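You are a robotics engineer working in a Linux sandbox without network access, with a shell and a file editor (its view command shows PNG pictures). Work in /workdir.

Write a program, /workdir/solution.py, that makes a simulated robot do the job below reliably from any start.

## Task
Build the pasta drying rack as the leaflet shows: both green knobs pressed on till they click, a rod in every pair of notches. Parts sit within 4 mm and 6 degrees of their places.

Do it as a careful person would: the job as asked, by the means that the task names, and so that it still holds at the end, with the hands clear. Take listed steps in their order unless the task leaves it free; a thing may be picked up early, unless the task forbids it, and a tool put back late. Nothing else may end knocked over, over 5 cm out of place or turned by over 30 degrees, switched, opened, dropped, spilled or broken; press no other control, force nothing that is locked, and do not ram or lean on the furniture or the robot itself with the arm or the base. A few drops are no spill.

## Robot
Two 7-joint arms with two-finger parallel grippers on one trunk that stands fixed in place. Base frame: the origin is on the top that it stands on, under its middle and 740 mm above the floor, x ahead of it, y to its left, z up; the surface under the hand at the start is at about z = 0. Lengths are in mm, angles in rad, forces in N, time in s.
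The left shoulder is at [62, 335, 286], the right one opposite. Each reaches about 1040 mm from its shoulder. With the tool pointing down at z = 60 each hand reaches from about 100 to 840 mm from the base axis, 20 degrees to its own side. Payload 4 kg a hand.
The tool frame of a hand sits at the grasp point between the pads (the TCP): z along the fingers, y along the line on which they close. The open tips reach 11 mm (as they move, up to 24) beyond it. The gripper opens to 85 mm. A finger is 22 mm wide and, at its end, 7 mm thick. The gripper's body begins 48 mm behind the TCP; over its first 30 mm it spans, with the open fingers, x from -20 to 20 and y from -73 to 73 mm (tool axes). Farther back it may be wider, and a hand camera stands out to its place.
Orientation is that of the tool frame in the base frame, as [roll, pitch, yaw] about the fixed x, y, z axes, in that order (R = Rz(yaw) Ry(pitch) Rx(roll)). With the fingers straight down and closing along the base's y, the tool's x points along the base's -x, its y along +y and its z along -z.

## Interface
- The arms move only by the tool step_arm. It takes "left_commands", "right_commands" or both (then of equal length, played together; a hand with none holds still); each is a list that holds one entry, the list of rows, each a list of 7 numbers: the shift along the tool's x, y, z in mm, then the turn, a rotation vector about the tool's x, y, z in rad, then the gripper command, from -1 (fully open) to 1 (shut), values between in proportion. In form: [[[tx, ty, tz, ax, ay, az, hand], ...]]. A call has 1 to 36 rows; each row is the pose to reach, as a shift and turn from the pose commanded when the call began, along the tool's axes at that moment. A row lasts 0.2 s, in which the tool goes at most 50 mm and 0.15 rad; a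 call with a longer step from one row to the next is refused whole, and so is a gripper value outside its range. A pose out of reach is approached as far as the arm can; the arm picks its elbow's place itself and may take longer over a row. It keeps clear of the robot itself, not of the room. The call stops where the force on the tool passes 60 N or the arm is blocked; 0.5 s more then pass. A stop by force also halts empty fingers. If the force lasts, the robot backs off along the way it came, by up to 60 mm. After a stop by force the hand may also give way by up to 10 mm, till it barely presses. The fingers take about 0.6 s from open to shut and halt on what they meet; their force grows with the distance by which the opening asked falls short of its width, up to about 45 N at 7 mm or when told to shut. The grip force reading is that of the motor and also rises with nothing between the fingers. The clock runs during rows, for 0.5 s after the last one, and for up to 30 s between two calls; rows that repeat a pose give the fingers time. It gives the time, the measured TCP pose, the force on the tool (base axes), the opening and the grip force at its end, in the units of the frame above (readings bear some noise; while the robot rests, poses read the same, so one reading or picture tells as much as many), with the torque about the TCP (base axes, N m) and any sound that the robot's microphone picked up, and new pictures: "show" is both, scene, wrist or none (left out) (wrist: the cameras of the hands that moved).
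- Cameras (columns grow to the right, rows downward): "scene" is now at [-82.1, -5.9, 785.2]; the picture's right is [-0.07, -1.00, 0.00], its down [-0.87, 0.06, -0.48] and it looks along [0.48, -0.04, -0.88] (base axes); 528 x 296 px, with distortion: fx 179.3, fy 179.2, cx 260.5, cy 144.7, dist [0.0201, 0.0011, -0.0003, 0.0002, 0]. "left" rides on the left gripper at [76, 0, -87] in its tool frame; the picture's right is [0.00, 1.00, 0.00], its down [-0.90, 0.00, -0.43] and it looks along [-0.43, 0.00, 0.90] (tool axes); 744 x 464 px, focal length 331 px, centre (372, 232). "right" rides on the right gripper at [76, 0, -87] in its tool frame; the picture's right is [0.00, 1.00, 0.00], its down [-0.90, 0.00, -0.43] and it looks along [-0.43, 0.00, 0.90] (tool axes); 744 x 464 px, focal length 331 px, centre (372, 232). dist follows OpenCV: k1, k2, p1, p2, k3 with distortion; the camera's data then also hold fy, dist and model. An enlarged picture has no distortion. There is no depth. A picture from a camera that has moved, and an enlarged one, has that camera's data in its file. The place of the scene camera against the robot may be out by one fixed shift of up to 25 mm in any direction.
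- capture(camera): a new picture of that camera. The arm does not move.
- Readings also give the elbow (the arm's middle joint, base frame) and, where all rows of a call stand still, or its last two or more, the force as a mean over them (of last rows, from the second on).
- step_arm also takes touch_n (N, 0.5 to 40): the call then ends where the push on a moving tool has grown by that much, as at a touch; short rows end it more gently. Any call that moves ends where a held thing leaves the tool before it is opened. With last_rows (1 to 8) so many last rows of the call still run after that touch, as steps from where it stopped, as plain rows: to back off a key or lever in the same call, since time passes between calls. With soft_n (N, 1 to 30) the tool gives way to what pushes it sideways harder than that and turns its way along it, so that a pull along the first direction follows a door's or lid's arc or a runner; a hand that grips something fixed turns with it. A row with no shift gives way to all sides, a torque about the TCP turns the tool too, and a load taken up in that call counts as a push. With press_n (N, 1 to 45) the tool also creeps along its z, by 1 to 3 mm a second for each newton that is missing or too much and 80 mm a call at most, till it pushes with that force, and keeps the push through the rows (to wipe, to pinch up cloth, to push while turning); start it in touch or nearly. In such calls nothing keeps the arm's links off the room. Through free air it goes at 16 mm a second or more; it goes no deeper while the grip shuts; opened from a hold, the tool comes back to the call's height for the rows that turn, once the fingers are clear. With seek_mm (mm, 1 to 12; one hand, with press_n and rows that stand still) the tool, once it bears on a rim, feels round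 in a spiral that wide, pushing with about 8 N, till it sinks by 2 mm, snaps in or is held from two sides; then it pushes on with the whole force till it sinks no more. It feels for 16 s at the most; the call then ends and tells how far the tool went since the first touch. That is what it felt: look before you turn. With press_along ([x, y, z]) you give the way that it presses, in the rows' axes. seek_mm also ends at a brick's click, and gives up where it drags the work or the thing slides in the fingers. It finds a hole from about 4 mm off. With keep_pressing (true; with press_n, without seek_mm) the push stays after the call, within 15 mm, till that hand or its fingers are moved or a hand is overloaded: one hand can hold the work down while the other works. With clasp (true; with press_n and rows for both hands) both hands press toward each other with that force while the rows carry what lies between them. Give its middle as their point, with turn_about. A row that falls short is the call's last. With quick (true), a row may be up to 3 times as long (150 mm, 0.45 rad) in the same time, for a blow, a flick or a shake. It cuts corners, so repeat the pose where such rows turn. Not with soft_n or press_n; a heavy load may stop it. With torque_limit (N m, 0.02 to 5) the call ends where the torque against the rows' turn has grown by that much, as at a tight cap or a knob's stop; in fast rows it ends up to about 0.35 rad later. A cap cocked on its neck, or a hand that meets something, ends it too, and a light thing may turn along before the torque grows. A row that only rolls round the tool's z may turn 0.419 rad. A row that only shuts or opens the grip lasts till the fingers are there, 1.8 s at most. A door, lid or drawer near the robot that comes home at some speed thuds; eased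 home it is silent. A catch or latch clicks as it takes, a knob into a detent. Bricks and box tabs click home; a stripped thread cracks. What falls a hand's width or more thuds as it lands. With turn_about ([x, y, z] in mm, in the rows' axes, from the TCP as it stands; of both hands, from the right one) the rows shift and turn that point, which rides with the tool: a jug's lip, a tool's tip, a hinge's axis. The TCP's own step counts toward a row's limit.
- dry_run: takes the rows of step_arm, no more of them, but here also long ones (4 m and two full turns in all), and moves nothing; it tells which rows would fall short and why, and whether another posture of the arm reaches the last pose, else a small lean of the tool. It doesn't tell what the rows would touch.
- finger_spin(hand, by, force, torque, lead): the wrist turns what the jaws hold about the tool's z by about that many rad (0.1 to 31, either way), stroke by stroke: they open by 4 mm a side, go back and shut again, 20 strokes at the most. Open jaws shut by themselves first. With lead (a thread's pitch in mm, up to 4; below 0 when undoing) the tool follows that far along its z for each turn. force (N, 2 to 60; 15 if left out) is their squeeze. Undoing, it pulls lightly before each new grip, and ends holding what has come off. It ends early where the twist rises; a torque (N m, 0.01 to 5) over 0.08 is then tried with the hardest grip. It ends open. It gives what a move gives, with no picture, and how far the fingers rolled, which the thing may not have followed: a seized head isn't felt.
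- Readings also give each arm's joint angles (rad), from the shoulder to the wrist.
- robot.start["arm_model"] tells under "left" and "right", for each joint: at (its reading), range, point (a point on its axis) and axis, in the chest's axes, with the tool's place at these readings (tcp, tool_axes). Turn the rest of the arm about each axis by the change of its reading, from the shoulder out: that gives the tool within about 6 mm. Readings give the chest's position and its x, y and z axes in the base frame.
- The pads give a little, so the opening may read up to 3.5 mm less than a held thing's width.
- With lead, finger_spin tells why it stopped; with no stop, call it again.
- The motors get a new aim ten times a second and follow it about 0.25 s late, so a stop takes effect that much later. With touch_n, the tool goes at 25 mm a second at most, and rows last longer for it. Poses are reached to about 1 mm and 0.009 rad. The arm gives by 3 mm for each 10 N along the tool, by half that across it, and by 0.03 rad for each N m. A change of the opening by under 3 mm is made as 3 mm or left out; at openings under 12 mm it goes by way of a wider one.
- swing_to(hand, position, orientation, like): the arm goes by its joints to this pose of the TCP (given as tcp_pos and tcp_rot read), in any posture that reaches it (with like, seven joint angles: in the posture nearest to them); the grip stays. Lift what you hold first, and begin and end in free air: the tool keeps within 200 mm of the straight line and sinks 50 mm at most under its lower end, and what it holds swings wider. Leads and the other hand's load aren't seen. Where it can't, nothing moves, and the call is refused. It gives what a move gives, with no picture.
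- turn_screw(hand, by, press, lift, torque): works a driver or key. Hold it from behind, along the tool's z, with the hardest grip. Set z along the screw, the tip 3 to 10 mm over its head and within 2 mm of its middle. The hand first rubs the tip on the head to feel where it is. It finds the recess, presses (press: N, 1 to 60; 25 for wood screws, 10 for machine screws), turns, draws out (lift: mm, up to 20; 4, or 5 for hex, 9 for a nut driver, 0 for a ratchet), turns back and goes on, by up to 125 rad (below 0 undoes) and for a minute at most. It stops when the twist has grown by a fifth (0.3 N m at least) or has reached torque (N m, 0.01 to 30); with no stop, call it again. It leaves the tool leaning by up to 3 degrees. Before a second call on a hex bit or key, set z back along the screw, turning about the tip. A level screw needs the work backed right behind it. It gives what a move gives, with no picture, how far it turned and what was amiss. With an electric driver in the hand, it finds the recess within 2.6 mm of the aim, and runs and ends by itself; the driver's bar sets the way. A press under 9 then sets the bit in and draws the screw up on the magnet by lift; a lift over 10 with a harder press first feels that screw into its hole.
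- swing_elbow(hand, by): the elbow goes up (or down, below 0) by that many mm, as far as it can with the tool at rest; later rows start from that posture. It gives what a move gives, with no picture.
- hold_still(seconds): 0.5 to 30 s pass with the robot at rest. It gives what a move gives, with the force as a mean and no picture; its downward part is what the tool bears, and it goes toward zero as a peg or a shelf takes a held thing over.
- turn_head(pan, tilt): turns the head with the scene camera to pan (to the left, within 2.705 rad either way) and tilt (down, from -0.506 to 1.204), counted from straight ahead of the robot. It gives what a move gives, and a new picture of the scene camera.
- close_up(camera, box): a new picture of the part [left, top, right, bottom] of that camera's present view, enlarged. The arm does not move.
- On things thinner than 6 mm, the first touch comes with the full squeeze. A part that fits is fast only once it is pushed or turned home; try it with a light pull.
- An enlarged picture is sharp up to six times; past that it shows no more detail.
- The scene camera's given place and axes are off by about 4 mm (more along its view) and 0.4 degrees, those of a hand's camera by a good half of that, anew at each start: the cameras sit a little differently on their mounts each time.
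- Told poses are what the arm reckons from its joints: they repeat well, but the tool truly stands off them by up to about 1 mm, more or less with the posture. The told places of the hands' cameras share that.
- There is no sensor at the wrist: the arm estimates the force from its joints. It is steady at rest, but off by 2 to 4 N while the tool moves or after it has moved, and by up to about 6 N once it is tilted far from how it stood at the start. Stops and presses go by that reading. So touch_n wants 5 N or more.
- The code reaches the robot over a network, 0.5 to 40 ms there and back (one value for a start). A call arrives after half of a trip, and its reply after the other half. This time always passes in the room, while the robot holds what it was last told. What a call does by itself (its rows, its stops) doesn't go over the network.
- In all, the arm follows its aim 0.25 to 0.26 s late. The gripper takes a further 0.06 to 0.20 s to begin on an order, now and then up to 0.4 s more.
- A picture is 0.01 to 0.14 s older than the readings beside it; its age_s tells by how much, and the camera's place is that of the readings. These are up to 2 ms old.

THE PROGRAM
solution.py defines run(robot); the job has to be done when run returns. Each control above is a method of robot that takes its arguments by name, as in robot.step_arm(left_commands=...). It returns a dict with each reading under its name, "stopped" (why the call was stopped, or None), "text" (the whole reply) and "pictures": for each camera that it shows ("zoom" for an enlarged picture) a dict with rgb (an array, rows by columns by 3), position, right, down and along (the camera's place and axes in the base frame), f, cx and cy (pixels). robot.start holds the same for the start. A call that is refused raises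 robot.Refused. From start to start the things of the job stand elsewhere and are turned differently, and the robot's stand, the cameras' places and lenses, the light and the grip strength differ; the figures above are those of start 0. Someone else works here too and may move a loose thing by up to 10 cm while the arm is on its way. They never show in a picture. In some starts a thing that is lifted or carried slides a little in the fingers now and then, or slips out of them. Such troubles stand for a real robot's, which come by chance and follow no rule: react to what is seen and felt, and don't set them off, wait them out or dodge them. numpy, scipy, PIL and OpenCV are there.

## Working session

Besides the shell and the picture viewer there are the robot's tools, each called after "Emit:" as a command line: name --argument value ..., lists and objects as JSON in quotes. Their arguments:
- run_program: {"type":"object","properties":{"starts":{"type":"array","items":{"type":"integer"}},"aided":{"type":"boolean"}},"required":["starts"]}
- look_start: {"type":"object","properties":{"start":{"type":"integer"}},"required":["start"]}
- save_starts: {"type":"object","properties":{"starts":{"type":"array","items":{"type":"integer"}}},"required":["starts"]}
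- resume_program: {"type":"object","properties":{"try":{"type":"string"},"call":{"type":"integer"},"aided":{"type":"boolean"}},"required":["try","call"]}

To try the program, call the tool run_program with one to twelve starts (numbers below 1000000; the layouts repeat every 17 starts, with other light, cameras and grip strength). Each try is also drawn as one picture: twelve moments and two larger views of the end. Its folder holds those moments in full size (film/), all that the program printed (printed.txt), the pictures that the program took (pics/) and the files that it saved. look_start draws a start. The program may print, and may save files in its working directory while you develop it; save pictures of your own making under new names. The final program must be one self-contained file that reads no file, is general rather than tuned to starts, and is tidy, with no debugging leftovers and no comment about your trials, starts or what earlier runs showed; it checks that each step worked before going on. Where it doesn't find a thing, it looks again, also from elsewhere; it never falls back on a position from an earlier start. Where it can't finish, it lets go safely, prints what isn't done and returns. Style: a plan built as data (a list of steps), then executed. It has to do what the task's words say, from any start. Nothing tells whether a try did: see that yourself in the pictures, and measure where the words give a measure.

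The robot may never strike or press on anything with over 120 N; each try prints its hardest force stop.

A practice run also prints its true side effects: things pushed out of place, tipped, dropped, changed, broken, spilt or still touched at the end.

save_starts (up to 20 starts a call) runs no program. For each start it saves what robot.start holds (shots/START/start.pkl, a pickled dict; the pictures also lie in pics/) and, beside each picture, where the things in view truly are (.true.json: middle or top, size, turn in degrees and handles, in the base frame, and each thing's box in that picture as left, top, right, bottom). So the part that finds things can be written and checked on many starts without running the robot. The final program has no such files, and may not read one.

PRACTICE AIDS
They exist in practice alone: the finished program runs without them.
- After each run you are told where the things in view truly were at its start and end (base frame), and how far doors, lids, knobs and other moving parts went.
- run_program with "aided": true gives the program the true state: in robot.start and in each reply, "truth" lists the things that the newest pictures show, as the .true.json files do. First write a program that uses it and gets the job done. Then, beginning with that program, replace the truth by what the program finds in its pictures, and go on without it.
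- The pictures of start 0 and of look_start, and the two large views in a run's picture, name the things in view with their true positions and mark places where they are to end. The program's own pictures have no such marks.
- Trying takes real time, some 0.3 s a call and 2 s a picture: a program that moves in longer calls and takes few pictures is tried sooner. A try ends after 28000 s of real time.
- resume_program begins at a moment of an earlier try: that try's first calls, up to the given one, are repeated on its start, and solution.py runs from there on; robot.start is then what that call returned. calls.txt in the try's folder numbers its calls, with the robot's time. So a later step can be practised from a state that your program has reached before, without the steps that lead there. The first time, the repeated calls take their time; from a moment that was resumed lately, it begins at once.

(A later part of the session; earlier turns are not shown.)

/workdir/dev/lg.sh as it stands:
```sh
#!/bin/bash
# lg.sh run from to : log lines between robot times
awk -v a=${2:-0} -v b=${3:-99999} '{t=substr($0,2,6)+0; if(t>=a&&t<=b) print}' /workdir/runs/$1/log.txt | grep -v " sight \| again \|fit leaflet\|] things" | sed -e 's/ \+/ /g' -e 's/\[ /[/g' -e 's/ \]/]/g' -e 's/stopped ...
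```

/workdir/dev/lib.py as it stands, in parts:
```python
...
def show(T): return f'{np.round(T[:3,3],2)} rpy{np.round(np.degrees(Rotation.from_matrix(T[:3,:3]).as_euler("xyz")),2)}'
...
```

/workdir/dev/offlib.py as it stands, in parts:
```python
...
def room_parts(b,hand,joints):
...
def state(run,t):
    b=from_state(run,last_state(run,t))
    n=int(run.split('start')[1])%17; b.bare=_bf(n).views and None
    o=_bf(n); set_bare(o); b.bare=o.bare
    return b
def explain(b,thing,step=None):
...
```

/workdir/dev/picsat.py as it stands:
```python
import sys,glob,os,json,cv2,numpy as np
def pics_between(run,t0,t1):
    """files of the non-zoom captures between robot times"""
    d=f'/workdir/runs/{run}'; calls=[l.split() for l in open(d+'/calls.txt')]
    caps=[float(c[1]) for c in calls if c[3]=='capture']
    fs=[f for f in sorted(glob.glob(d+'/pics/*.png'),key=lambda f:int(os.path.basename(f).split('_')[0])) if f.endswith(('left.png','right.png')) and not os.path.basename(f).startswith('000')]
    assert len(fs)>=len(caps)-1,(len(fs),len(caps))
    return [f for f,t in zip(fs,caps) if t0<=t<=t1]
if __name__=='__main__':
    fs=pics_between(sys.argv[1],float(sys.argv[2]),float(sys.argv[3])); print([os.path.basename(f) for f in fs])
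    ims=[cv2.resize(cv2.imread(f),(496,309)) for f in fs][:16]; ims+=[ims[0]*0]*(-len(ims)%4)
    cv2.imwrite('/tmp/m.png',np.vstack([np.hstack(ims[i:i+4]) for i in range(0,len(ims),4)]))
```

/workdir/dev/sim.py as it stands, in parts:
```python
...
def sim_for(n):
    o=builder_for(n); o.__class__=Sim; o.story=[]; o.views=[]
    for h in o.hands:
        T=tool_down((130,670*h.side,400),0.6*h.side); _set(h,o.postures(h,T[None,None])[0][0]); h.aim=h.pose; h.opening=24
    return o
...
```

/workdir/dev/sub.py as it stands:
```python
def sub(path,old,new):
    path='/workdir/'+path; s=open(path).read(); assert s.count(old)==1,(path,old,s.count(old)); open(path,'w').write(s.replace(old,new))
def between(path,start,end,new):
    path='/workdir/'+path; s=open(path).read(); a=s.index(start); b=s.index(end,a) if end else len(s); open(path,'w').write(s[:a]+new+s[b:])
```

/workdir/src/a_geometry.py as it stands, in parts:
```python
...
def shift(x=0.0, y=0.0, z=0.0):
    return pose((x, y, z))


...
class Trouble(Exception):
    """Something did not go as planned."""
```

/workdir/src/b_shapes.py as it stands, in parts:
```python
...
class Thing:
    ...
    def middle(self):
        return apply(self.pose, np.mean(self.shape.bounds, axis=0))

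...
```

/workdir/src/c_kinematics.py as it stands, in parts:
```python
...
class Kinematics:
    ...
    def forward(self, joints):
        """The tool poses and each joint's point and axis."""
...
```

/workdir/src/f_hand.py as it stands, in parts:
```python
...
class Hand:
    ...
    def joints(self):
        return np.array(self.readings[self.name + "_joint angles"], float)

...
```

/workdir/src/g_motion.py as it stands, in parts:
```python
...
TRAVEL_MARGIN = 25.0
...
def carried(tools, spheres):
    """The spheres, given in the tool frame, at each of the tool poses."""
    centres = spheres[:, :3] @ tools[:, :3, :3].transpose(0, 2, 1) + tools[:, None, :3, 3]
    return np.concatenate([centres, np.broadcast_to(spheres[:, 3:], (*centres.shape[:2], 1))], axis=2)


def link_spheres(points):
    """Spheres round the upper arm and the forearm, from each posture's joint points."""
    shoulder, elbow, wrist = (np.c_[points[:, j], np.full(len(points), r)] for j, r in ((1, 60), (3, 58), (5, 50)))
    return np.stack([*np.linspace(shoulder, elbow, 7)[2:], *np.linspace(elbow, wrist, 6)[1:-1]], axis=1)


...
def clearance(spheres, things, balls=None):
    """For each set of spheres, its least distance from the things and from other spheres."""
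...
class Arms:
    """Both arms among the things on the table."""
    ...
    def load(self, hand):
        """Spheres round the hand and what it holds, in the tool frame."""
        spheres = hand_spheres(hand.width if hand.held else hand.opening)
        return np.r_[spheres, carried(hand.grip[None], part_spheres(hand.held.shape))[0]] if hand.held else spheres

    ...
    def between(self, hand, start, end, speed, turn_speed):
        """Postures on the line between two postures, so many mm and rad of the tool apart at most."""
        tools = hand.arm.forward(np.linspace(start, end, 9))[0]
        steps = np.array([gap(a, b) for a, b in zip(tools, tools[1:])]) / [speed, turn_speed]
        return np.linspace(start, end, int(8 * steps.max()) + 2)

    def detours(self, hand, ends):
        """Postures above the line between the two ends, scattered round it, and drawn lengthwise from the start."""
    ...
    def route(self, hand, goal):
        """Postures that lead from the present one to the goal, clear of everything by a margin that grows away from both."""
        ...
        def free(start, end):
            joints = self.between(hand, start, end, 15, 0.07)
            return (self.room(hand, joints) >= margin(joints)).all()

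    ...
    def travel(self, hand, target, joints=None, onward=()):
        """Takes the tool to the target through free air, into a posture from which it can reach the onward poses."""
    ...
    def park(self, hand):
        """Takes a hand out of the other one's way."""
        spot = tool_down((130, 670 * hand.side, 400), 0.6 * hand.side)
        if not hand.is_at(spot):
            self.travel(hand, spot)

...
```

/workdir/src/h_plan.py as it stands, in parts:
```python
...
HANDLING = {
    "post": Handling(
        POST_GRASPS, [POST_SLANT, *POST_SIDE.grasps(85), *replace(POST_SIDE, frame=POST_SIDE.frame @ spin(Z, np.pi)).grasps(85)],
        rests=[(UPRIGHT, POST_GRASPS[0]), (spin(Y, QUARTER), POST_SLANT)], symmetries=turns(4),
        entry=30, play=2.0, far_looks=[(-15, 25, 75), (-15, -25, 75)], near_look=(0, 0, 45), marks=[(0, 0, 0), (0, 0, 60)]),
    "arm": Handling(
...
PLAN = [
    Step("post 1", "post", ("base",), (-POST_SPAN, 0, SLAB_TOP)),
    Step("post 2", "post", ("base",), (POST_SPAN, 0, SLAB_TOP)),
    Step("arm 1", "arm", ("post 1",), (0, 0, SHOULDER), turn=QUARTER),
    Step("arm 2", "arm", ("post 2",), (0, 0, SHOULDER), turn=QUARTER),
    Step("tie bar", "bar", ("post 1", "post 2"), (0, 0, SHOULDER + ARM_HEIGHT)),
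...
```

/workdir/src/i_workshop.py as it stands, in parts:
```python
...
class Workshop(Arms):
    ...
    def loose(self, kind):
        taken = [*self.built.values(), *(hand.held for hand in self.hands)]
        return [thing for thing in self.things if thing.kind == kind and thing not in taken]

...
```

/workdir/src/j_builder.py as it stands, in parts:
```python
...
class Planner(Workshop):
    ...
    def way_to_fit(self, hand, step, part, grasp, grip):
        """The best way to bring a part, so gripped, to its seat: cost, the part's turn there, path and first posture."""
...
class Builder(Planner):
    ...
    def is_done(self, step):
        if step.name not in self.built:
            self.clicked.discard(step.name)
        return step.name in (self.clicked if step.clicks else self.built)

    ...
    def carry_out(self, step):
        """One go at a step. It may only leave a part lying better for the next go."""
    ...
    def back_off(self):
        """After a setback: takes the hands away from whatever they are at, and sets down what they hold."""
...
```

View /workdir/runs/022_start61/film.png

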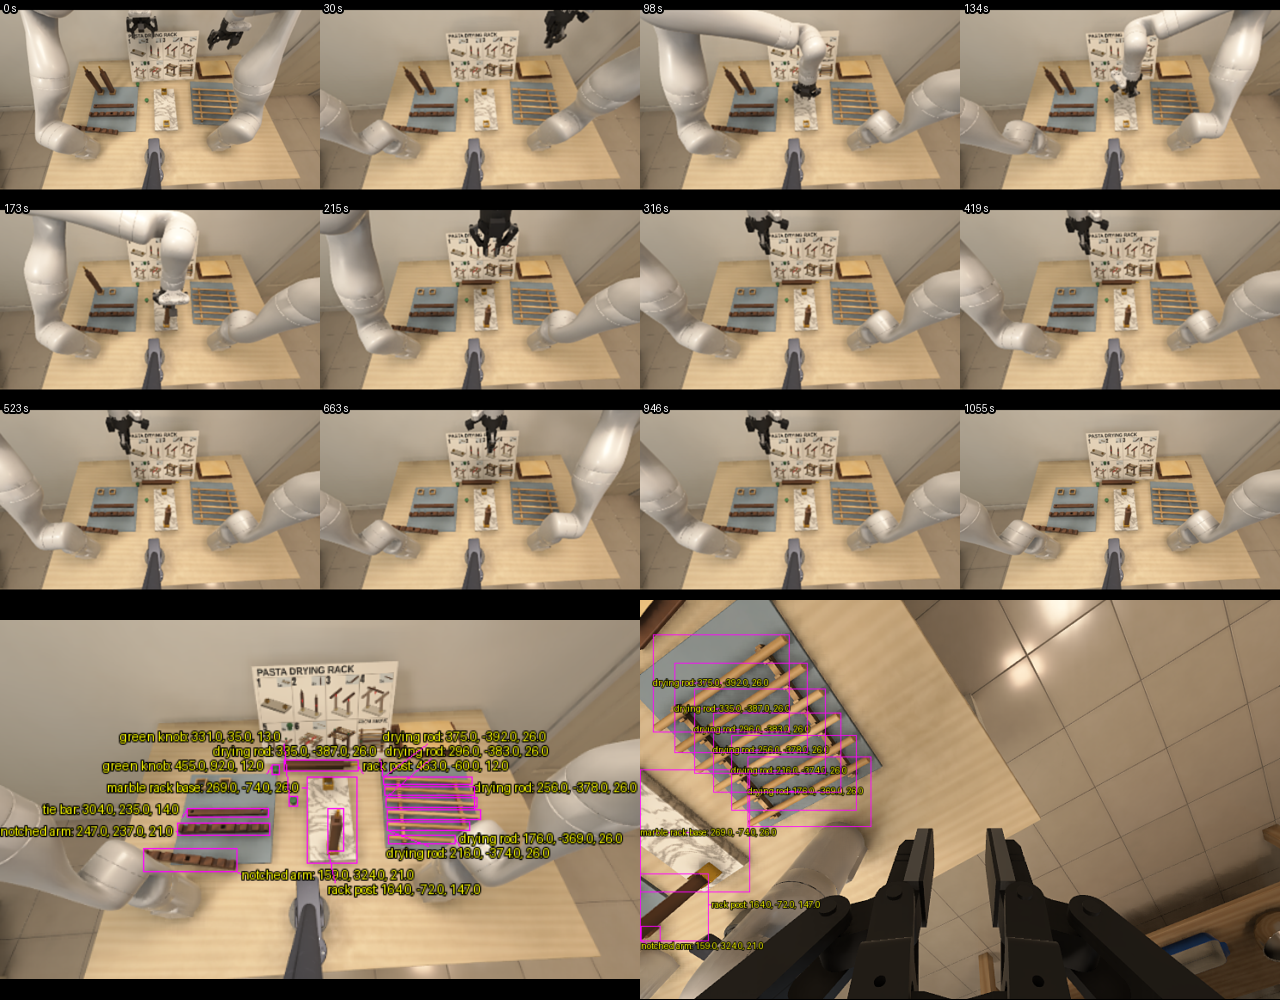

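```bash
cd /workdir && cat > /tmp/t.py <<'EOF'
exec(open('/workdir/dev/offlib.py').read())
b=state('022_start61',290); th=b.loose('post')[0]
print([(t.kind,show(t.pose)) for t in b.things if t.kind=='leaflet'])
explain(b,th,PLAN[1])
b=state('022_start62',1560); 
for th in b.loose('rod'): explain(b,th,PLAN[-1])
EOF
OMP_NUM_THREADS=1 python3 /tmp/t.py; bash dev/lg.sh 022_start65 944 1460 200 | grep -v "inspect"
```

```text
[('leaflet', '[483.44 -78.54   1.6 ] rpy[ 61.2    0.16 -90.  ]')]
THING post [469.36  65.51  12.29] rpy[ 19.59  89.94 -73.13] middle [463.4 -59.   12.4]
   4 [ -3 180] d7.0 lean -0.61 n 2 room -12.7 leaflet[558 -79 135] at 5 reach [None, None] fit [0.1, 0.1]
   5 [ -3 140] d8.0 lean -0.80 n 2 room -8.5 leaflet[558 -79 135] at 5 reach [None, None] fit 
   6 [ 0. -1.] d8.0 lean 0.00 n 2 room -5.8 leaflet[558 -79 135] at 5 reach [None, None] fit 
   7 [0.  2.7] d8.0 lean -0.40 n 2 room -6.8 leaflet[558 -79 135] at 5 reach [None, None] fit 
   8 [0.  2.7] d8.0 lean 0.40 n 2 room -5.2 leaflet[558 -79 135] at 5 reach [None, None] fit 
   9 [0.  3.8] d8.0 lean -0.60 n 2 room -10.2 leaflet[558 -79 135] at 5 reach [None, None] fit 
  10 [0.  4.4] d8.0 lean 0.75 n 2 room -9.0 leaflet[558 -79 135] at 5 reach [None, None] fit 
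  11 [-46.8  -1. ] d8.0 lean 0.00 n 2 room -7.5 leaflet[558 -79 135] at 5 reach [None, None] fit 
  12 [-46.8   2.7] d8.0 lean -0.40 n 2 room -8.9 leaflet[558 -79 135] at 5 reach [None, None] fit 
  13 [-46.8   2.7] d8.0 lean 0.40 n 2 room -7.1 leaflet[558 -79 135] at 5 reach [None, None] fit 
  14 [-46.8   3.8] d8.0 lean -0.60 n 2 room -12.2 leaflet[558 -79 135] at 5 reach [None, None] fit 
  15 [-46.8   4.4] d8.0 lean 0.75 n 2 room -11.1 leaflet[558 -79 135] at 5 reach [None, None] fit 
  16 [46.8 -1. ] d8.0 lean 0.00 n 2 room -4.5 leaflet[558 -79 135] at 5 reach [None, None] fit 
  17 [46.8  2.7] d8.0 lean -0.40 n 2 room -4.8 leaflet[558 -79 135] at 5 reach [None, None] fit 
  18 [46.8  2.7] d8.0 lean 0.40 n 2 room -3.2 leaflet[558 -79 135] at 5 reach [None, None] fit 
  19 [46.8  3.8] d8.0 lean -0.60 n 2 room -8.1 leaflet[558 -79 135] at 5 reach [None, None] fit 
  20 [46.8  4.4] d8.0 lean 0.75 n 2 room -7.0 leaflet[558 -79 135] at 5 reach [None, None] fit 
  21 [-85.  -1.] d8.0 lean 0.00 n 2 room -9.1 leaflet[558 -79 135] at 5 reach [None, None] fit 
  22 [-85.    2.7] d8.0 lean -0.40 n 2 room -10.5 leaflet[558 -79 135] at 5 reach [None, None] fit 
  23 [-85.    2.7] d8.0 lean 0.40 n 2 room -8.7 leaflet[558 -79 135] at 5 reach [None, None] fit 
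  24 [-85.    3.8] d8.0 lean -0.60 n 2 room -13.9 leaflet[558 -79 135] at 5 reach [None, None] fit 
  25 [-85.    4.4] d8.0 lean 0.75 n 2 room -12.7 leaflet[558 -79 135] at 5 reach [None, None] fit 
  26 [85. -1.] d8.0 lean 0.00 n 2 room -2.8 leaflet[558 -79 135] at 5 reach [None, None] fit 
  27 [85.   2.7] d8.0 lean -0.40 n 2 room -3.1 leaflet[558 -79 135] at 5 reach [None, None] fit 
  28 [85.   2.7] d8.0 lean 0.40 n 2 room -1.5 leaflet[558 -79 135] at 5 reach [None, None] fit 
  29 [85.   3.8] d8.0 lean -0.60 n 2 room -6.5 leaflet[558 -79 135] at 5 reach [None, None] fit 
  30 [85.   4.4] d8.0 lean 0.75 n 2 room -5.3 leaflet[558 -79 135] at 5 reach [None, None] fit 
  31 [ 0. -1.] d8.0 lean 0.00 n 2 room -5.8 leaflet[558 -79 135] at 5 reach [None, None] fit 
  32 [0.  2.7] d8.0 lean -0.40 n 2 room -5.2 leaflet[558 -79 135] at 5 reach [None, None] fit 
  33 [0.  2.7] d8.0 lean 0.40 n 2 room -6.8 leaflet[558 -79 135] at 5 reach [None, None] fit 
  34 [0.  3.8] d8.0 lean -0.60 n 2 room -6.5 leaflet[558 -79 135] at 5 reach [None, None] fit 
  35 [0.  4.4] d8.0 lean 0.75 n 2 room -14.7 leaflet[558 -79 135] at 5 reach [None, None] fit 
  36 [-46.8  -1. ] d8.0 lean 0.00 n 2 room -4.5 leaflet[558 -79 135] at 5 reach [None, None] fit 
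  37 [-46.8   2.7] d8.0 lean -0.40 n 2 room -3.2 leaflet[558 -79 135] at 5 reach [None, None] fit 
  38 [-46.8   2.7] d8.0 lean 0.40 n 2 room -4.8 leaflet[558 -79 135] at 5 reach [None, None] fit 
  39 [-46.8   3.8] d8.0 lean -0.60 n 2 room -4.5 leaflet[558 -79 135] at 5 reach [None, None] fit 
  40 [-46.8   4.4] d8.0 lean 0.75 n 2 room -12.7 leaflet[558 -79 135] at 5 reach [None, None] fit 
  41 [46.8 -1. ] d8.0 lean 0.00 n 2 room -7.5 leaflet[558 -79 135] at 5 reach [None, None] fit 
  42 [46.8  2.7] d8.0 lean -0.40 n 2 room -7.1 leaflet[558 -79 135] at 5 reach [None, None] fit 
  43 [46.8  2.7] d8.0 lean 0.40 n 2 room -8.9 leaflet[558 -79 135] at 5 reach [None, None] fit 
  44 [46.8  3.8] d8.0 lean -0.60 n 2 room -8.6 leaflet[558 -79 135] at 5 reach [None, None] fit 
  45 [46.8  4.4] d8.0 lean 0.75 n 2 room -16.8 leaflet[558 -79 135] at 5 reach [None, None] fit 
  46 [-85.  -1.] d8.0 lean 0.00 n 2 room -2.8 leaflet[558 -79 135] at 5 reach [None, None] fit 
  47 [-85.    2.7] d8.0 lean -0.40 n 2 room -1.5 leaflet[558 -79 135] at 5 reach [None, None] fit 
  48 [-85.    2.7] d8.0 lean 0.40 n 2 room -3.1 leaflet[558 -79 135] at 5 reach [None, None] fit 
  49 [-85.    3.8] d8.0 lean -0.60 n 2 room -2.8 leaflet[558 -79 135] at 5 reach [None, None] fit 
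  50 [-85.    4.4] d8.0 lean 0.75 n 2 room -11.0 leaflet[558 -79 135] at 5 reach [None, None] fit 
  51 [85. -1.] d8.0 lean 0.00 n 2 room -9.1 leaflet[558 -79 135] at 5 reach [None, None] fit 
  52 [85.   2.7] d8.0 lean -0.40 n 2 room -8.7 leaflet[558 -79 135] at 5 reach [None, None] fit 
  53 [85.   2.7] d8.0 lean 0.40 n 2 room -10.5 leaflet[558 -79 135] at 5 reach [None, None] fit 
  54 [85.   3.8] d8.0 lean -0.60 n 2 room -10.2 leaflet[558 -79 135] at 5 reach [None, None] fit 
  55 [85.   4.4] d8.0 lean 0.75 n 2 room -15.6 leaflet[558 -79 135] at 5 reach [None, None] fit 
THING rod [380.1  -61.12   8.64] rpy[ 0.01 -0.73 99.13] middle [380.1 -61.1   8.6]
   0 [-50   0] d12.0 lean 0.00 n 20 room -18.0 arm[285  21 235] at 6 reach [None, None] fit [2.8, 2.8]
   1 [-50   0] d4.5 lean 0.00 n 20 room -11.2 arm[285  21 235] at 6 reach [None, None] fit [2.8, 2.8]
   2 [-70   0] d4.5 lean 0.00 n 20 room -12.5 arm[285  21 235] at 6 reach [None, None] fit [2.8, 2.8]
   3 [-50   0] d1.8 lean -0.30 n 20 room -20.8 arm[285  21 235] at 6 reach [None, None] fit [4.4, 2.7]
   4 [-50   0] d1.8 lean 0.30 n 20 room -6.1 rod[414 -61 243] at 6 reach [None, None] fit [2.8, 2.8]
   5 [0.  4.2] d8.0 lean 0.00 n 20 room -7.1 base[306 -82  26] at 5 reach [None, None] fit 
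   6 [0.  7.9] d8.0 lean -0.40 n 20 room -22.7 arm[285  21 235] at 6 reach [None, None] fit 
   7 [0.  7.9] d8.0 lean 0.40 n 20 room -6.4 base[306 -82  26] at 5 reach [None, None] fit 
   8 [0.  9.1] d8.0 lean -0.60 n 20 room -22.5 arm[285  21 235] at 6 reach [None, None] fit 
   9 [0.  9.6] d8.0 lean 0.75 n 20 room -21.6 arm[285  21 235] at 6 reach [None, None] fit 
  10 [-63.3   4.2] d8.0 lean 0.00 n 20 room -9.3 arm[285  21 235] at 6 reach [None, None] fit 
  11 [-63.3   7.9] d8.0 lean -0.40 n 20 room -19.5 arm[285  21 235] at 6 reach [None, None] fit 
  12 [-63.3   7.9] d8.0 lean 0.40 n 20 room -7.2 rod[414 -61 243] at 6 reach [None, None] fit 
  13 [-63.3   9.1] d8.0 lean -0.60 n 20 room -6.3 arm[285  21 235] at 6 reach [None, None] fit 
  14 [-63.3   9.6] d8.0 lean 0.75 n 20 room -10.0 arm[285  21 235] at 6 reach [None, None] fit 
  15 [63.3  4.2] d8.0 lean 0.00 n 20 room -7.4 arm[285  21 235] at 6 reach [None, None] fit 
  16 [63.3  7.9] d8.0 lean -0.40 n 20 room -17.3 rod[414 -61 243] at 6 reach [None, None] fit 
  17 [63.3  7.9] d8.0 lean 0.40 n 20 room -19.5 arm[285  21 235] at 6 reach [None, None] fit 
  18 [63.3  9.1] d8.0 lean -0.60 n 20 room -8.2 base[306 -82  26] at 5 reach [None, None] fit 
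  19 [63.3  9.6] d8.0 lean 0.75 n 20 room -4.2 floor at 5 reach [None, None] fit 
  20 [-115.     4.2] d8.0 lean 0.00 n 20 room -21.3 arm[285  21 235] at 6 reach [None, None] fit 
  21 [-115.     7.9] d8.0 lean -0.40 n 20 room -3.4 floor at 5 reach [None, None] fit 
  22 [-115.     7.9] d8.0 lean 0.40 n 20 room -8.1 arm[285  21 235] at 6 reach [None, None] fit 
  23 [-115.     9.1] d8.0 lean -0.60 n 20 room -3.0 base[306 -82  26] at 5 reach [None, None] fit 
  24 [-115.     9.6] d8.0 lean 0.75 n 20 room -9.2 base[306 -82  26] at 5 reach [None, None] fit 
  25 [115.    4.2] d8.0 lean 0.00 n 20 room -21.3 arm[285  21 235] at 6 reach [None, None] fit 
  26 [115.    7.9] d8.0 lean -0.40 n 20 room -17.8 rod[414 -61 243] at 6 reach [None, None] fit 
  27 [115.    7.9] d8.0 lean 0.40 n 20 room -3.4 floor at 5 reach [None, None] fit 
  28 [115.    9.1] d8.0 lean -0.60 n 20 room -7.7 rod[414 -61 243] at 6 reach [None, None] fit 
  29 [115.    9.6] d8.0 lean 0.75 n 20 room -3.5 floor at 5 reach [None, None] fit 
[944.3] STEP rod 6 cpu 149
[944.3] choice left cost 7.6 thing [213. -372. 28.] grasp (-50, 0) lean 0.3 tool [211. -415. 49.7] rpy[180. -16.8 -92.3] setdown False q [1.25 1. -0. 0.79 -0.12 1.08 0.4]
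[952.6] route left [[130.0, 670.0, 400.0], [251.0, -248.0, 428.0], [262.0, -387.0, 150.0]]
[968.4] fit examine rod [211.4 -371.2 26.] rpy[0. 0.1 88.2] sup 0.98 fill 1.00 found 747 miss 16 len 762 #117 moved [0.2 1.4 -2.5] rpy[0. 0.5 0.5] 
[975.6] fit held rod (1) [212.1 -370. 29.6] rpy[-0.2 -0.8 88.] sup 1.00 fill 1.00 found 159 miss 0 len 159 #118 moved [1.4 0.1 3.3] rpy[-0. -1.2 -0.3]  grip [-47.8 0.1 5.] rpy[-179.9 18.4 -179.7]
[977.8] TROUBLE Trouble('there is no free way') ['_carry_out:2220', 'carry_out:2079', '_insert2:2224', 'insert:1999', 'sight:1975', 'travel:1328', 'route:1318']
[1042.8] TROUBLE Trouble('there is no free way') ['survey:1617', 'circle:1599', 'park:1345', 'travel:1328', 'route:1318']
[1076.8] route left [[211.0, -415.0, 253.0], [416.0, 295.0, 367.0], [514.0, 490.0, 88.0]]
[1083.0] reply left [418.7 293.7 366.8] rpy[178.4 -18.7 -14.3] w 11.6 F [-0.6 -0.7 0.5] ['heard: thud']
[1086.9] fit held rod (1) [470.9 486.8 60.1] rpy[0.5 7.6 -179.7] sup 1.00 fill 1.00 found 283 miss 0 len 283 #119 moved [-0.8 0.5 -7.4] rpy[0. 7.5 0.3]  grip [-49.4 0.5 12.3] rpy[180. 10.9 180.]
[1086.9] setdown [470. 490. 8.3] rpy[0. 0. 180.]
[1090.3] reply left [516.2 488.5 28.] rpy[179.6 -10.9 0.4] w 11.6 F [-1.9 -0.9 0.6] ["touch
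[1152.4] STEP rod 3 cpu 323
[1152.4] choice right cost 7.2 thing [313. -216. 33.] grasp (-50, 0) lean 0 tool [334.5 -260.2 54.6] rpy[180. -1.7 -63.8] setdown False q [0.25 0.06 0. 2.36 0.05 0.71 -1.4]
[1184.6] fit examine rod [312.5 -217.2 31.4] rpy[0. 0.7 116.] sup 0.90 fill 0.98 found 699 miss 78 len 777 #133 moved [-1. 0.7 -1.9] rpy[0. -1. -0.2] 
[1191.8] fit held rod (1) [311.8 -216.9 34.7] rpy[0.1 0.1 115.9] sup 0.99 fill 1.00 found 168 miss 1 len 170 #134 moved [1.2 -0.3 3.3] rpy[0. -0.6 -0.3]  grip [-50.3 -0.3 16.2] rpy[-180. 0.6 -179.7]
[1193.9] route right [[334.0, -262.0, 137.0], [330.0, -298.0, 136.0], [399.0, -397.0, 137.0], [373.0, -343.0, 377.0], [182.0, -222.0, 328.0]]
[1204.8] fit held rod (1) [133.1 -225.1 309.1] rpy[0.1 0.5 -177.1] sup 0.99 fill 1.00 found 360 miss 4 len 363 #135 moved [-0.1 0.2 -2.1] rpy[-0. 0.5 0.1]  grip [-50.3 -0.1 18.3] rpy[180. 0.1 -179.8]
[1204.8] route right [[183.0, -222.0, 328.0], [336.0, -183.0, 396.0], [372.0, -211.0, 305.0]]
[1209.1] fit held rod (1) [321.9 -213.8 283.8] rpy[-0. 1.6 -177.2] sup 0.91 fill 1.00 found 331 miss 29 len 361 #136 moved [-0.1 0. -2.7] rpy[-0. 1.6 0.]  grip [-50.2 -0.1 21.] rpy[180. -1.6 -179.8]
[1209.1] fit mate arm [212.7 -146.6 223.] rpy[0.4 0.2 93.7] sup 1.00 fill 0.78 found 1360 miss 59 len 674 #137 moved [-2.2 -0.1 -0.7] rpy[-0.9 -0. 0.] 
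[1209.1] fit mate arm [422.5 -132.3 222.7] rpy[0.2 0.1 92.7] sup 0.97 fill 0.86 found 1114 miss 91 len 542 #138 moved [1.6 0. -1.7] rpy[1.3 -0.2 0.] 
[1214.0] insert rod 3 short 2.3 rel [0.6 0.1 2.3] rpy[0.1 0.2 -0.1] F [-1.7 -1.1 2.6]
[1218.5] STEP rod 5 cpu 328
[1218.5] choice right cost 10.1 thing [476. -221. 131.] grasp (-50, 0) lean 0.3 tool [492.9 -252.4 98.5] rpy[-165.5 50.8 -58.9] setdown False q [-0.52 0.82 0. 1.55 -0.63 1.5 -0.34]
[1218.5] route right [[374.0, -210.0, 352.0], [404.0, -283.0, 386.0], [465.0, -350.0, 155.0]]
[1226.5] fit examine rod [476.7 -221.6 123.4] rpy[4.7 -67.1 132.1] sup 0.98 fill 0.91 found 762 miss 16 len 778 #140 moved [-7.3 -0.1 -1.7] rpy[0. -0. 0.] 
[1233.7] fit held rod (1) [476.6 -219.8 122.1] rpy[-24.4 -67.3 132.6] sup 0.97 fill 0.97 found 183 miss 6 len 189 #141 moved [-0.6 0.2 -2.1] rpy[0. -0.4 0.2]  grip [-47.7 0.2 9.6] rpy[180. 17.6 179.8]
[1235.8] route right [[494.0, -253.0, 176.0], [485.0, -204.0, 372.0], [471.0, -240.0, 334.0]]
[1246.5] fit held rod (1) [518. -237. 311.3] rpy[-0.2 0.7 3.7] sup 0.96 fill 0.96 found 319 miss 21 len 340 #142 moved [4.1 -0.2 1.1] rpy[-0. 0.5 -0.1]  grip [-51.2 -0. 7.3] rpy[180. 17.1 180.]
[1249.7] fit held rod (1) [324.6 -249.1 284.4] rpy[0.1 0.6 3.9] sup 0.97 fill 0.96 found 333 miss 13 len 346 #143 moved [0.2 0. -0.5] rpy[-0. 0.4 -0.1]  grip [-51.5 0. 7.7] rpy[-180. 16.7 -180.]
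[1249.7] fit mate arm [213.1 -146.2 222.7] rpy[-0.1 0.3 93.7] sup 0.98 fill 0.33 found 922 miss 38 len 666 #144 moved [0.4 -0.5 -0.2] rpy[-0.5 0.1 0.] 
[1249.7] fit mate arm [422.6 -132.5 222.6] rpy[0.2 0.2 92.7] sup 0.93 fill 0.57 found 605 miss 40 len 410 #145 moved [-0.2 -0.1 -0.] rpy[-0. 0.1 -0.1] 
[1253.5] insert rod 5 short 2.3 rel [0.1 0.4 2.3] rpy[-0. -0. 0.2] F [-2.7 -1.1 -0.3]
[1258.0] STEP rod 6 cpu 331
[1258.0] choice left cost 5.6 thing [470. 490. 3.] grasp (-50, 0) lean 0 tool [519.9 490.4 22.7] rpy[-180. 0.6 0.7] setdown False q [-0.43 0.65 -0. 1.55 0.01 0.96 0.41]
[1273.3] fit examine rod [469.9 487.1 6.6] rpy[0. -0.5 0.3] sup 0.64 fill 1.00 found 489 miss 283 len 772 #147 moved [0.1 -2.7 3.2] rpy[0. -1.1 -0.4] 
[1273.3] TROUBLE Trouble("the rod isn't where it was") ['_carry_out:2220', 'carry_out:2070', 'approach:1903', 'examine:1896']
[1410.0] STEP rod 6 cpu 375
[1410.0] choice left cost 6.1 thing [470. 488. 6.] grasp (-50, 0) lean 0 tool [519.7 488.1 25.9] rpy[180. 0. 0.3] setdown False q [-0.23 0.58 0. 1.68 0. 0.89 0.23]
[1442.8] fit examine rod [472.2 487.3 7.5] rpy[0. -0.1 0.1] sup 0.77 fill 0.99 found 617 miss 183 len 799 #174 moved [2.5 -0.6 1.4] rpy[0. -0.1 -0.1] 
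[1451.6] fit held rod (1) [470.3 486.7 8.9] rpy[0. -0.6 179.9] sup 0.92 fill 1.00 found 176 miss 19 len 195 #175 moved [2.1 0.5 0.8] rpy[0. -0.4 -0.]  grip [-51.6 0.5 19.4] rpy[-180. 0.4 -180.]
[1453.7] route left [[521.0, 487.0, 113.0], [473.0, 204.0, 218.0], [449.0, -23.0, 329.0]]
[1456.8] DROPPED rod 6 [503.1 267. 194.1] rpy[179.9 0.3 -80.8]
[1458.3] TROUBLE Trouble('the part has slipped out') ['_carry_out:2220', 'carry_out:2079', '_insert2:2224', 'insert:1999', 'sight:1975', 'travel:1335']
```

```bash
cd /workdir && cat > /tmp/t.py <<'EOF'
exec(open('/workdir/dev/offlib.py').read())
for t in (977,1042):
    b=state('022_start65',t); h=b.hands[0]
    print(t,show(h.pose),h.joints,'other',show(b.hands[1].pose), b.hands[1].joints)
    room_parts(b,h,h.joints[None])
    other=b.hands[1]; tools,points,_=other.arm.forward(other.joints[None])
    rest = np.r_[link_spheres(points)[0], carried(tools, b.load(other)[-16:])[0], carried(tools, np.array([[0, 0, -40, 80]]))[0]]
    tools,points,_=h.arm.forward(h.joints[None]); load,links=carried(tools,b.load(h)),link_spheres(points)
    print('to other',clearance(load,[],rest),clearance(links,[],rest))
    d=cdist(load[0,:,:3],rest[:,:3])-load[0,:,3:]-rest[:,3]; i,j=np.unravel_index(d.argmin(),d.shape); print(load[0,i],rest[j])
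EOF
OMP_NUM_THREADS=1 python3 /tmp/t.py; grep -n "" runs/022_start65/calls.txt | awk '$2>975 && $2<1090' | cut -c1-120 | head -60
```

```text
977 [ 210.  -414.5  134. ] rpy[-179.79  -17.42  -91.67] [ 1.145  1.121 -0.677  0.738  0.606  1.117  0.016] other [ 129.8 -670.1  399.7] rpy[-179.79   -0.11  -34.21] [-1.827  0.105 -0.513  1.466  0.049  1.585  0.721]
      stands [29.]
      low [95.]
      linkstand [71.]
      room [29.]
to other [42.649] [71.846]
[ 211.922 -321.843  428.446   60.   ] [  51.19  -341.674  425.304   59.333]
1042 [ 210.5 -414.2  193.5] rpy[-179.79  -17.42  -91.67] [ 1.171  1.079 -0.682  0.616  0.576  1.258  0.058] other [ 129.7 -670.1  399.7] rpy[-179.79   -0.11  -34.21] [-1.826  0.105 -0.513  1.466  0.049  1.585  0.721]
      stands [11.]
      low [155.]
      linkstand [100.]
      room [11.]
to other [46.798] [75.546]
[ 212.836 -321.614  488.305   60.   ] [  49.334 -348.257  495.106   59.   ]
665:665 975.6 s hold_still
666:666 975.6 s capture
667:667 977.8 s step_arm
668:668 1008.8 s hold_still
669:669 1011.8 s step_arm
670:670 1042.8 s hold_still
671:671 1073.9 s hold_still
672:672 1076.8 s step_arm
673:673 1083.0 s step_arm
674:674 1085.9 s step_arm
675:675 1086.9 s hold_still
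676:676 1087.0 s capture
677:677 1087.0 s close_up
678:678 1088.1 s step_arm
```

```bash
cd /workdir && cat > /tmp/t.py <<'EOF'
exec(open('/workdir/dev/offlib.py').read())
b=state('022_start65',977); h=b.hands[0]; step=PLAN[-1]
print(list(b.built), show(h.held.pose), [(t.kind,t.middle.round()) for t in b.things if t not in b.built.values()])
cost,twin,path,joints=b.way_to_fit(h,step,h.held,h.grasp,h.grip); print(cost,show(path[0]),joints)
room_parts(b,h,np.linspace(h.joints,joints,12))
_cp=cheapest_path
def cheapest_path(cost,free):
    n=len(cost); calls=[]
    def f(a,b):
        r=free(a,b); calls.append((a,b,r)); return r
    p=_cp(cost,f)
    print('   nodes',n,'checks',len(calls),'all from0',sum(free(0,k) for k in range(2,n)),'all to 1',sum(free(k,1) for k in range(2,n)),p)
    return p
try: r=b.route(h,joints); print(h.arm.forward(r)[0][:,:3,3])
except Trouble as e: print(e)
EOF
OMP_NUM_THREADS=1 python3 /tmp/t.py; python3 dev/picsat.py 022_start65 975 1088
```

```text
['base', 'post 1', 'post 2', 'arm 1', 'arm 2', 'tie bar', 'knob 1', 'knob 2', 'rod 1', 'rod 2', 'rod 3', 'rod 4', 'rod 5'] [ 212.12 -370.03   29.59] rpy[-0.18 -0.82 88.04] [('wall', array([1095.,    0.,  750.])), ('holder', array([470., 332.,  17.])), ('holder', array([466., 257.,  17.])), ('leaflet', array([611., -82., 136.])), ('rod', array([ 212., -370.,   30.]))]
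3.9715773994827974 [264.31 -32.88 354.51] rpy[179.95 -18.35   4.19] [ 1.287  0.179  0.001  1.556  0.321  1.348 -1.421]
      stands [29.  8. -5. -7.  3. 21. 41. 69. 89. 79. 74. 68.]
      low [ 95. 119. 143. 166. 190. 213. 236. 258. 278. 294. 307. 318.]
      linkstand [ 71.  82.  99. 116. 111. 102.  95.  88.  88.  89.  91.  99.]
      load post[ 213. -146.  147.] [ 73.  50.  34.  33.  37.  36.  29.   9.  16.  44.  79. 106.]
      load arm[ 213. -146.  236.] [ 47.  28.  16.  25.   1. -13.  -1.  20.  38.  54.  67.  77.]
      load bar[ 317. -140.  254.] [148. 109.  76.  53.  41.  30.  16.   9.  26.  43.  68. 109.]
      load knob[ 213. -147.  272.] [152. 118.  85.  65.  53.  39.  20.  -4.   2.  28.  64. 100.]
      load rod[ 321. -180.  245.] [123.  87.  56.  35.  16.  -1.  -0.  18.  35.  59. 105. 152.]
      load rod[ 323. -215.  245.] [ 94.  73.  56.  35.  13.  -8.  -2.  16.  36.  80. 133. 182.]
      load rod[ 326. -250.  244.] [ 58.  38.  23.  24.  12.  -8.  -3.  16.  54. 108. 164. 214.]
      room [ 29.   8.  -5.  -7.   1. -13.  -3.  -4.   2.  28.  64.  68.]
   nodes 107 checks 707 all from0 5 all to 1 95 None
   nodes 109 checks 815 all from0 7 all to 1 98 None
   nodes 114 checks 908 all from0 8 all to 1 102 None
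   nodes 104 checks 863 all from0 8 all to 1 91 None
   nodes 99 checks 911 all from0 11 all to 1 83 None
   nodes 113 checks 668 all from0 8 all to 1 98 [0, np.int32(44), np.int32(77), np.int32(49), np.int32(1)]
[[ 210.157 -414.016  132.995]
 [ 209.455 -434.473  139.643]
 [ 263.049 -469.487  342.505]
 [ 286.09  -205.773  485.021]
 [ 264.311  -32.879  354.506]]
['715_left.png', '726_left.png']
```

View /workdir/runs/022_start65/film.png

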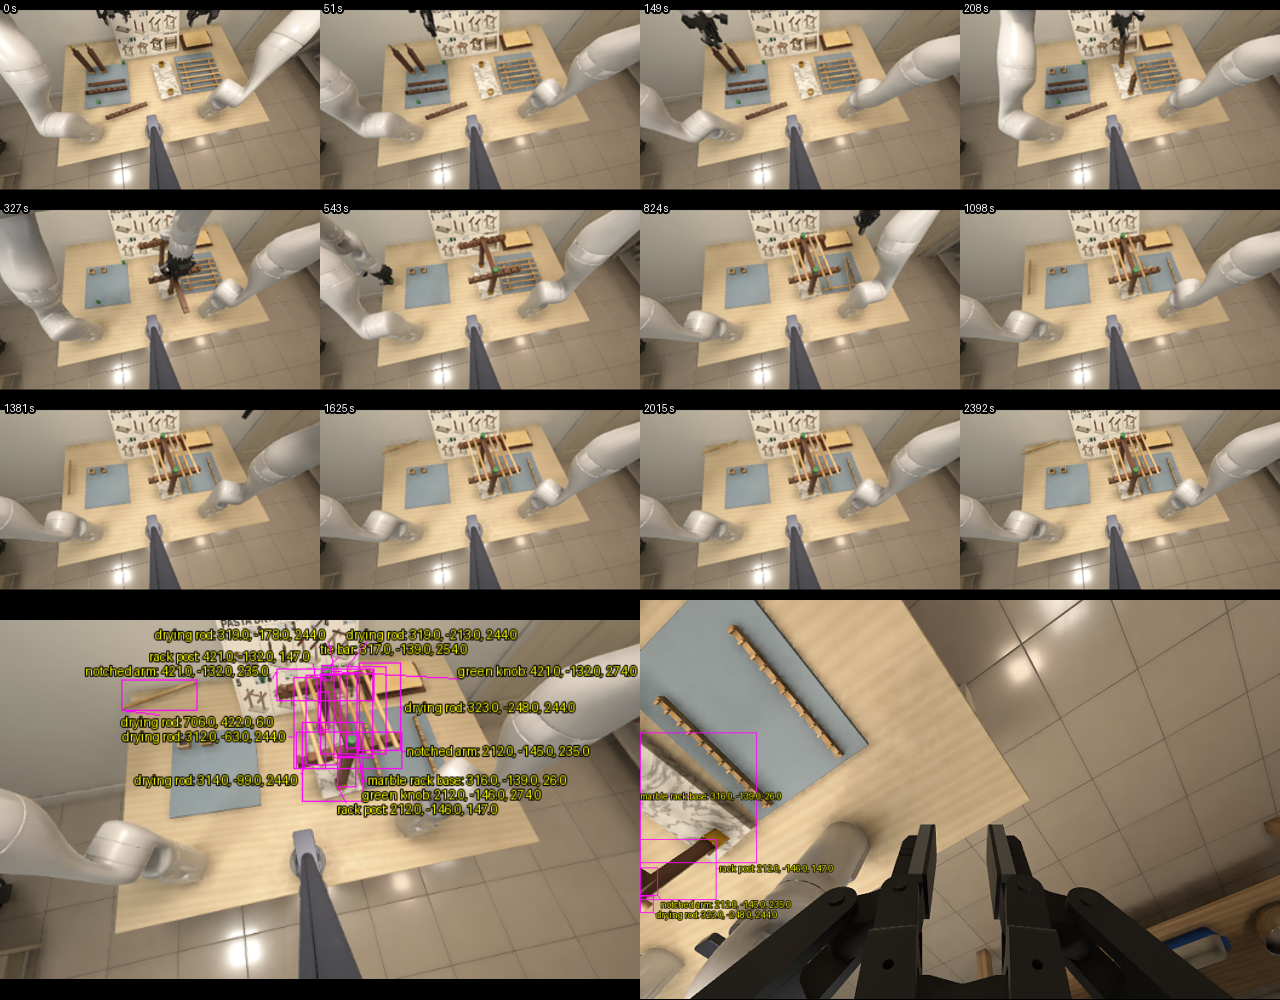

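```bash
cd /workdir && cat > /tmp/e5.py <<'EOF'
exec(open('/workdir/dev/sub.py').read())
between('src/g_motion.py','    def route(self, hand, goal):','    def travel(','''    def route(self, hand, goal):
        """Postures that lead from the present one to the goal, clear of everything by a margin that grows away from both.

        Where the way is narrow, a part of the margin has to do.
        """
        ends = np.array([hand.joints, goal])
        end_points, end_room = hand.arm.forward(ends)[0][:, :3, 3], self.room(hand, ends)
        allowed = np.minimum(0.7 * end_room, end_room - 3)

        def margin(joints):
            away = np.maximum(cdist(hand.arm.forward(joints)[0][:, :3, 3], end_points) - 15, 0)
            wanted = np.minimum(np.maximum(allowed, 0) + 0.15 * away, TRAVEL_MARGIN)
            return (share * wanted + np.minimum(allowed + 0.3 * away, 0)).min(axis=1)

        def free(start, end):
            joints = self.between(hand, start, end, 15, 0.07)
            return (self.room(hand, joints) >= margin(joints)).all()

        for share in (1.0, 0.8, 0.6, 0.45, 0.35, 0.3, 0.25, 0.2):
            if free(*ends):
                return ends
            nodes = self.detours(hand, ends)
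            room = self.room(hand, nodes)
            usable = room > np.maximum(margin(nodes), 5)
            nodes, tightness = np.r_[ends, nodes[usable]], 40 / np.r_[99, 99, np.clip(room[usable], TRAVEL_MARGIN, 99)]
            points = hand.arm.forward(nodes)[0][:, :3, 3]
            cost = (cdist(points, points) / 200 + cdist(nodes, nodes)) * (tightness + tightness[:, None]) + 0.8
            path = cheapest_path(cost, lambda a, b: free(nodes[a], nodes[b]))
            if path:
                return nodes[path]
        raise Trouble("there is no free way")

''')
EOF
python3 /tmp/e5.py; OMP_NUM_THREADS=1 python3 /tmp/t.py
cat > dev/nominal.py <<'EOF'
_a=__import__('sys').argv; __name__='x'
exec(open('/workdir/dev/sim.py').read())
_cp=cheapest_path; R=[0]; ROUNDS=[]
def cheapest_path(c,f): R[0]+=1; return _cp(c,f)
_route=Arms.route
def route(self,hand,goal):
    R[0]=0; er=self.room(hand,np.array([hand.joints,goal]))
    try: return _route(self,hand,goal)
    finally:
        if R[0]>1 or er.min()<0: ROUNDS.append((self.stepname,hand.name[0],R[0],er.round().tolist()))
Arms.route=route
for seed in range(int(_a[1]),int(_a[2])):
    n=seed%17; r=np.random.default_rng(seed); b=sim_for(n); b.random=r; t0=time.time(); ROUNDS.clear(); errs=[]
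    if seed>=17:
        for th in [t for t in b.things if t.kind in HANDLING]: th.pose=shift(*r.normal(0,[1.5,1.5,1]))@th.pose
    for step in PLAN:
        b.stepname=step.name
        for go in range(6):
            try: b.carry_out(step)
            except Trouble as e:
                errs.append(step.name+': '+str(e)); b.setbacks+=1; b.back_off()
                for h in b.hands:
                    with suppress(Trouble): b.park(h)
            if b.is_done(step): b.setbacks=0; break
        else: errs.append('FAIL '+step.name); break
    print(seed,'layout',n,f'{time.time()-t0:.0f}s',errs,ROUNDS,flush=True)
EOF
export OMP_NUM_THREADS=1; (timeout 500 python3 dev/nominal.py 0 9 > /tmp/a.txt 2>&1 & timeout 500 python3 dev/nominal.py 9 17 > /tmp/b.txt 2>&1; wait); cat /tmp/a.txt /tmp/b.txt
```

```text
['base', 'post 1', 'post 2', 'arm 1', 'arm 2', 'tie bar', 'knob 1', 'knob 2', 'rod 1', 'rod 2', 'rod 3', 'rod 4', 'rod 5'] [ 212.12 -370.03   29.59] rpy[-0.18 -0.82 88.04] [('wall', array([1095.,    0.,  750.])), ('holder', array([470., 332.,  17.])), ('holder', array([466., 257.,  17.])), ('leaflet', array([611., -82., 136.])), ('rod', array([ 212., -370.,   30.]))]
3.9715773994827974 [264.31 -32.88 354.51] rpy[179.95 -18.35   4.19] [ 1.287  0.179  0.001  1.556  0.321  1.348 -1.421]
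      stands [29.  8. -5. -7.  3. 21. 41. 69. 89. 79. 74. 68.]
      low [ 95. 119. 143. 166. 190. 213. 236. 258. 278. 294. 307. 318.]
      linkstand [ 71.  82.  99. 116. 111. 102.  95.  88.  88.  89.  91.  99.]
      load post[ 213. -146.  147.] [ 73.  50.  34.  33.  37.  36.  29.   9.  16.  44.  79. 106.]
      load arm[ 213. -146.  236.] [ 47.  28.  16.  25.   1. -13.  -1.  20.  38.  54.  67.  77.]
      load bar[ 317. -140.  254.] [148. 109.  76.  53.  41.  30.  16.   9.  26.  43.  68. 109.]
      load knob[ 213. -147.  272.] [152. 118.  85.  65.  53.  39.  20.  -4.   2.  28.  64. 100.]
      load rod[ 321. -180.  245.] [123.  87.  56.  35.  16.  -1.  -0.  18.  35.  59. 105. 152.]
      load rod[ 323. -215.  245.] [ 94.  73.  56.  35.  13.  -8.  -2.  16.  36.  80. 133. 182.]
      load rod[ 326. -250.  244.] [ 58.  38.  23.  24.  12.  -8.  -3.  16.  54. 108. 164. 214.]
      room [ 29.   8.  -5.  -7.   1. -13.  -3.  -4.   2.  28.  64.  68.]
   nodes 107 checks 707 all from0 5 all to 1 95 None
   nodes 119 checks 912 all from0 10 all to 1 103 None
   nodes 136 checks 915 all from0 16 all to 1 115 None
   nodes 120 checks 915 all from0 15 all to 1 102 None
   nodes 122 checks 918 all from0 18 all to 1 100 None
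   nodes 136 checks 136 all from0 20 all to 1 114 [0, np.int32(97), np.int32(53), np.int32(1)]
[[ 210.157 -414.016  132.995]
 [ 263.049 -469.487  342.505]
 [ 273.741 -196.79   415.501]
 [ 264.311  -32.879  354.506]]
0 layout 0 34s [] []
1 layout 1 25s [] []
2 layout 2 36s [] []
3 layout 3 35s [] []
4 layout 4 39s [] [('rod 4', 'l', 0, [-2.0, 25.0])]
5 layout 5 31s [] []
6 layout 6 34s [] []
7 layout 7 34s [] []
8 layout 8 48s [] [('rod 4', 'l', 2, [63.0, 34.0])]
9 layout 9 63s [] [('rod 4', 'l', 2, [29.0, 50.0]), ('rod 6', 'l', 3, [7.0, 27.0])]
10 layout 10 42s [] [('knob 2', 'r', 0, [-1.0, 186.0])]
11 layout 11 39s [] []
12 layout 12 39s [] []
13 layout 13 38s [] []
14 layout 14 70s [] [('rod 6', 'l', 5, [24.0, 53.0])]
15 layout 15 47s [] []
16 layout 16 30s [] [('arm 1', 'l', 0, [41.0, -6.0])]
```

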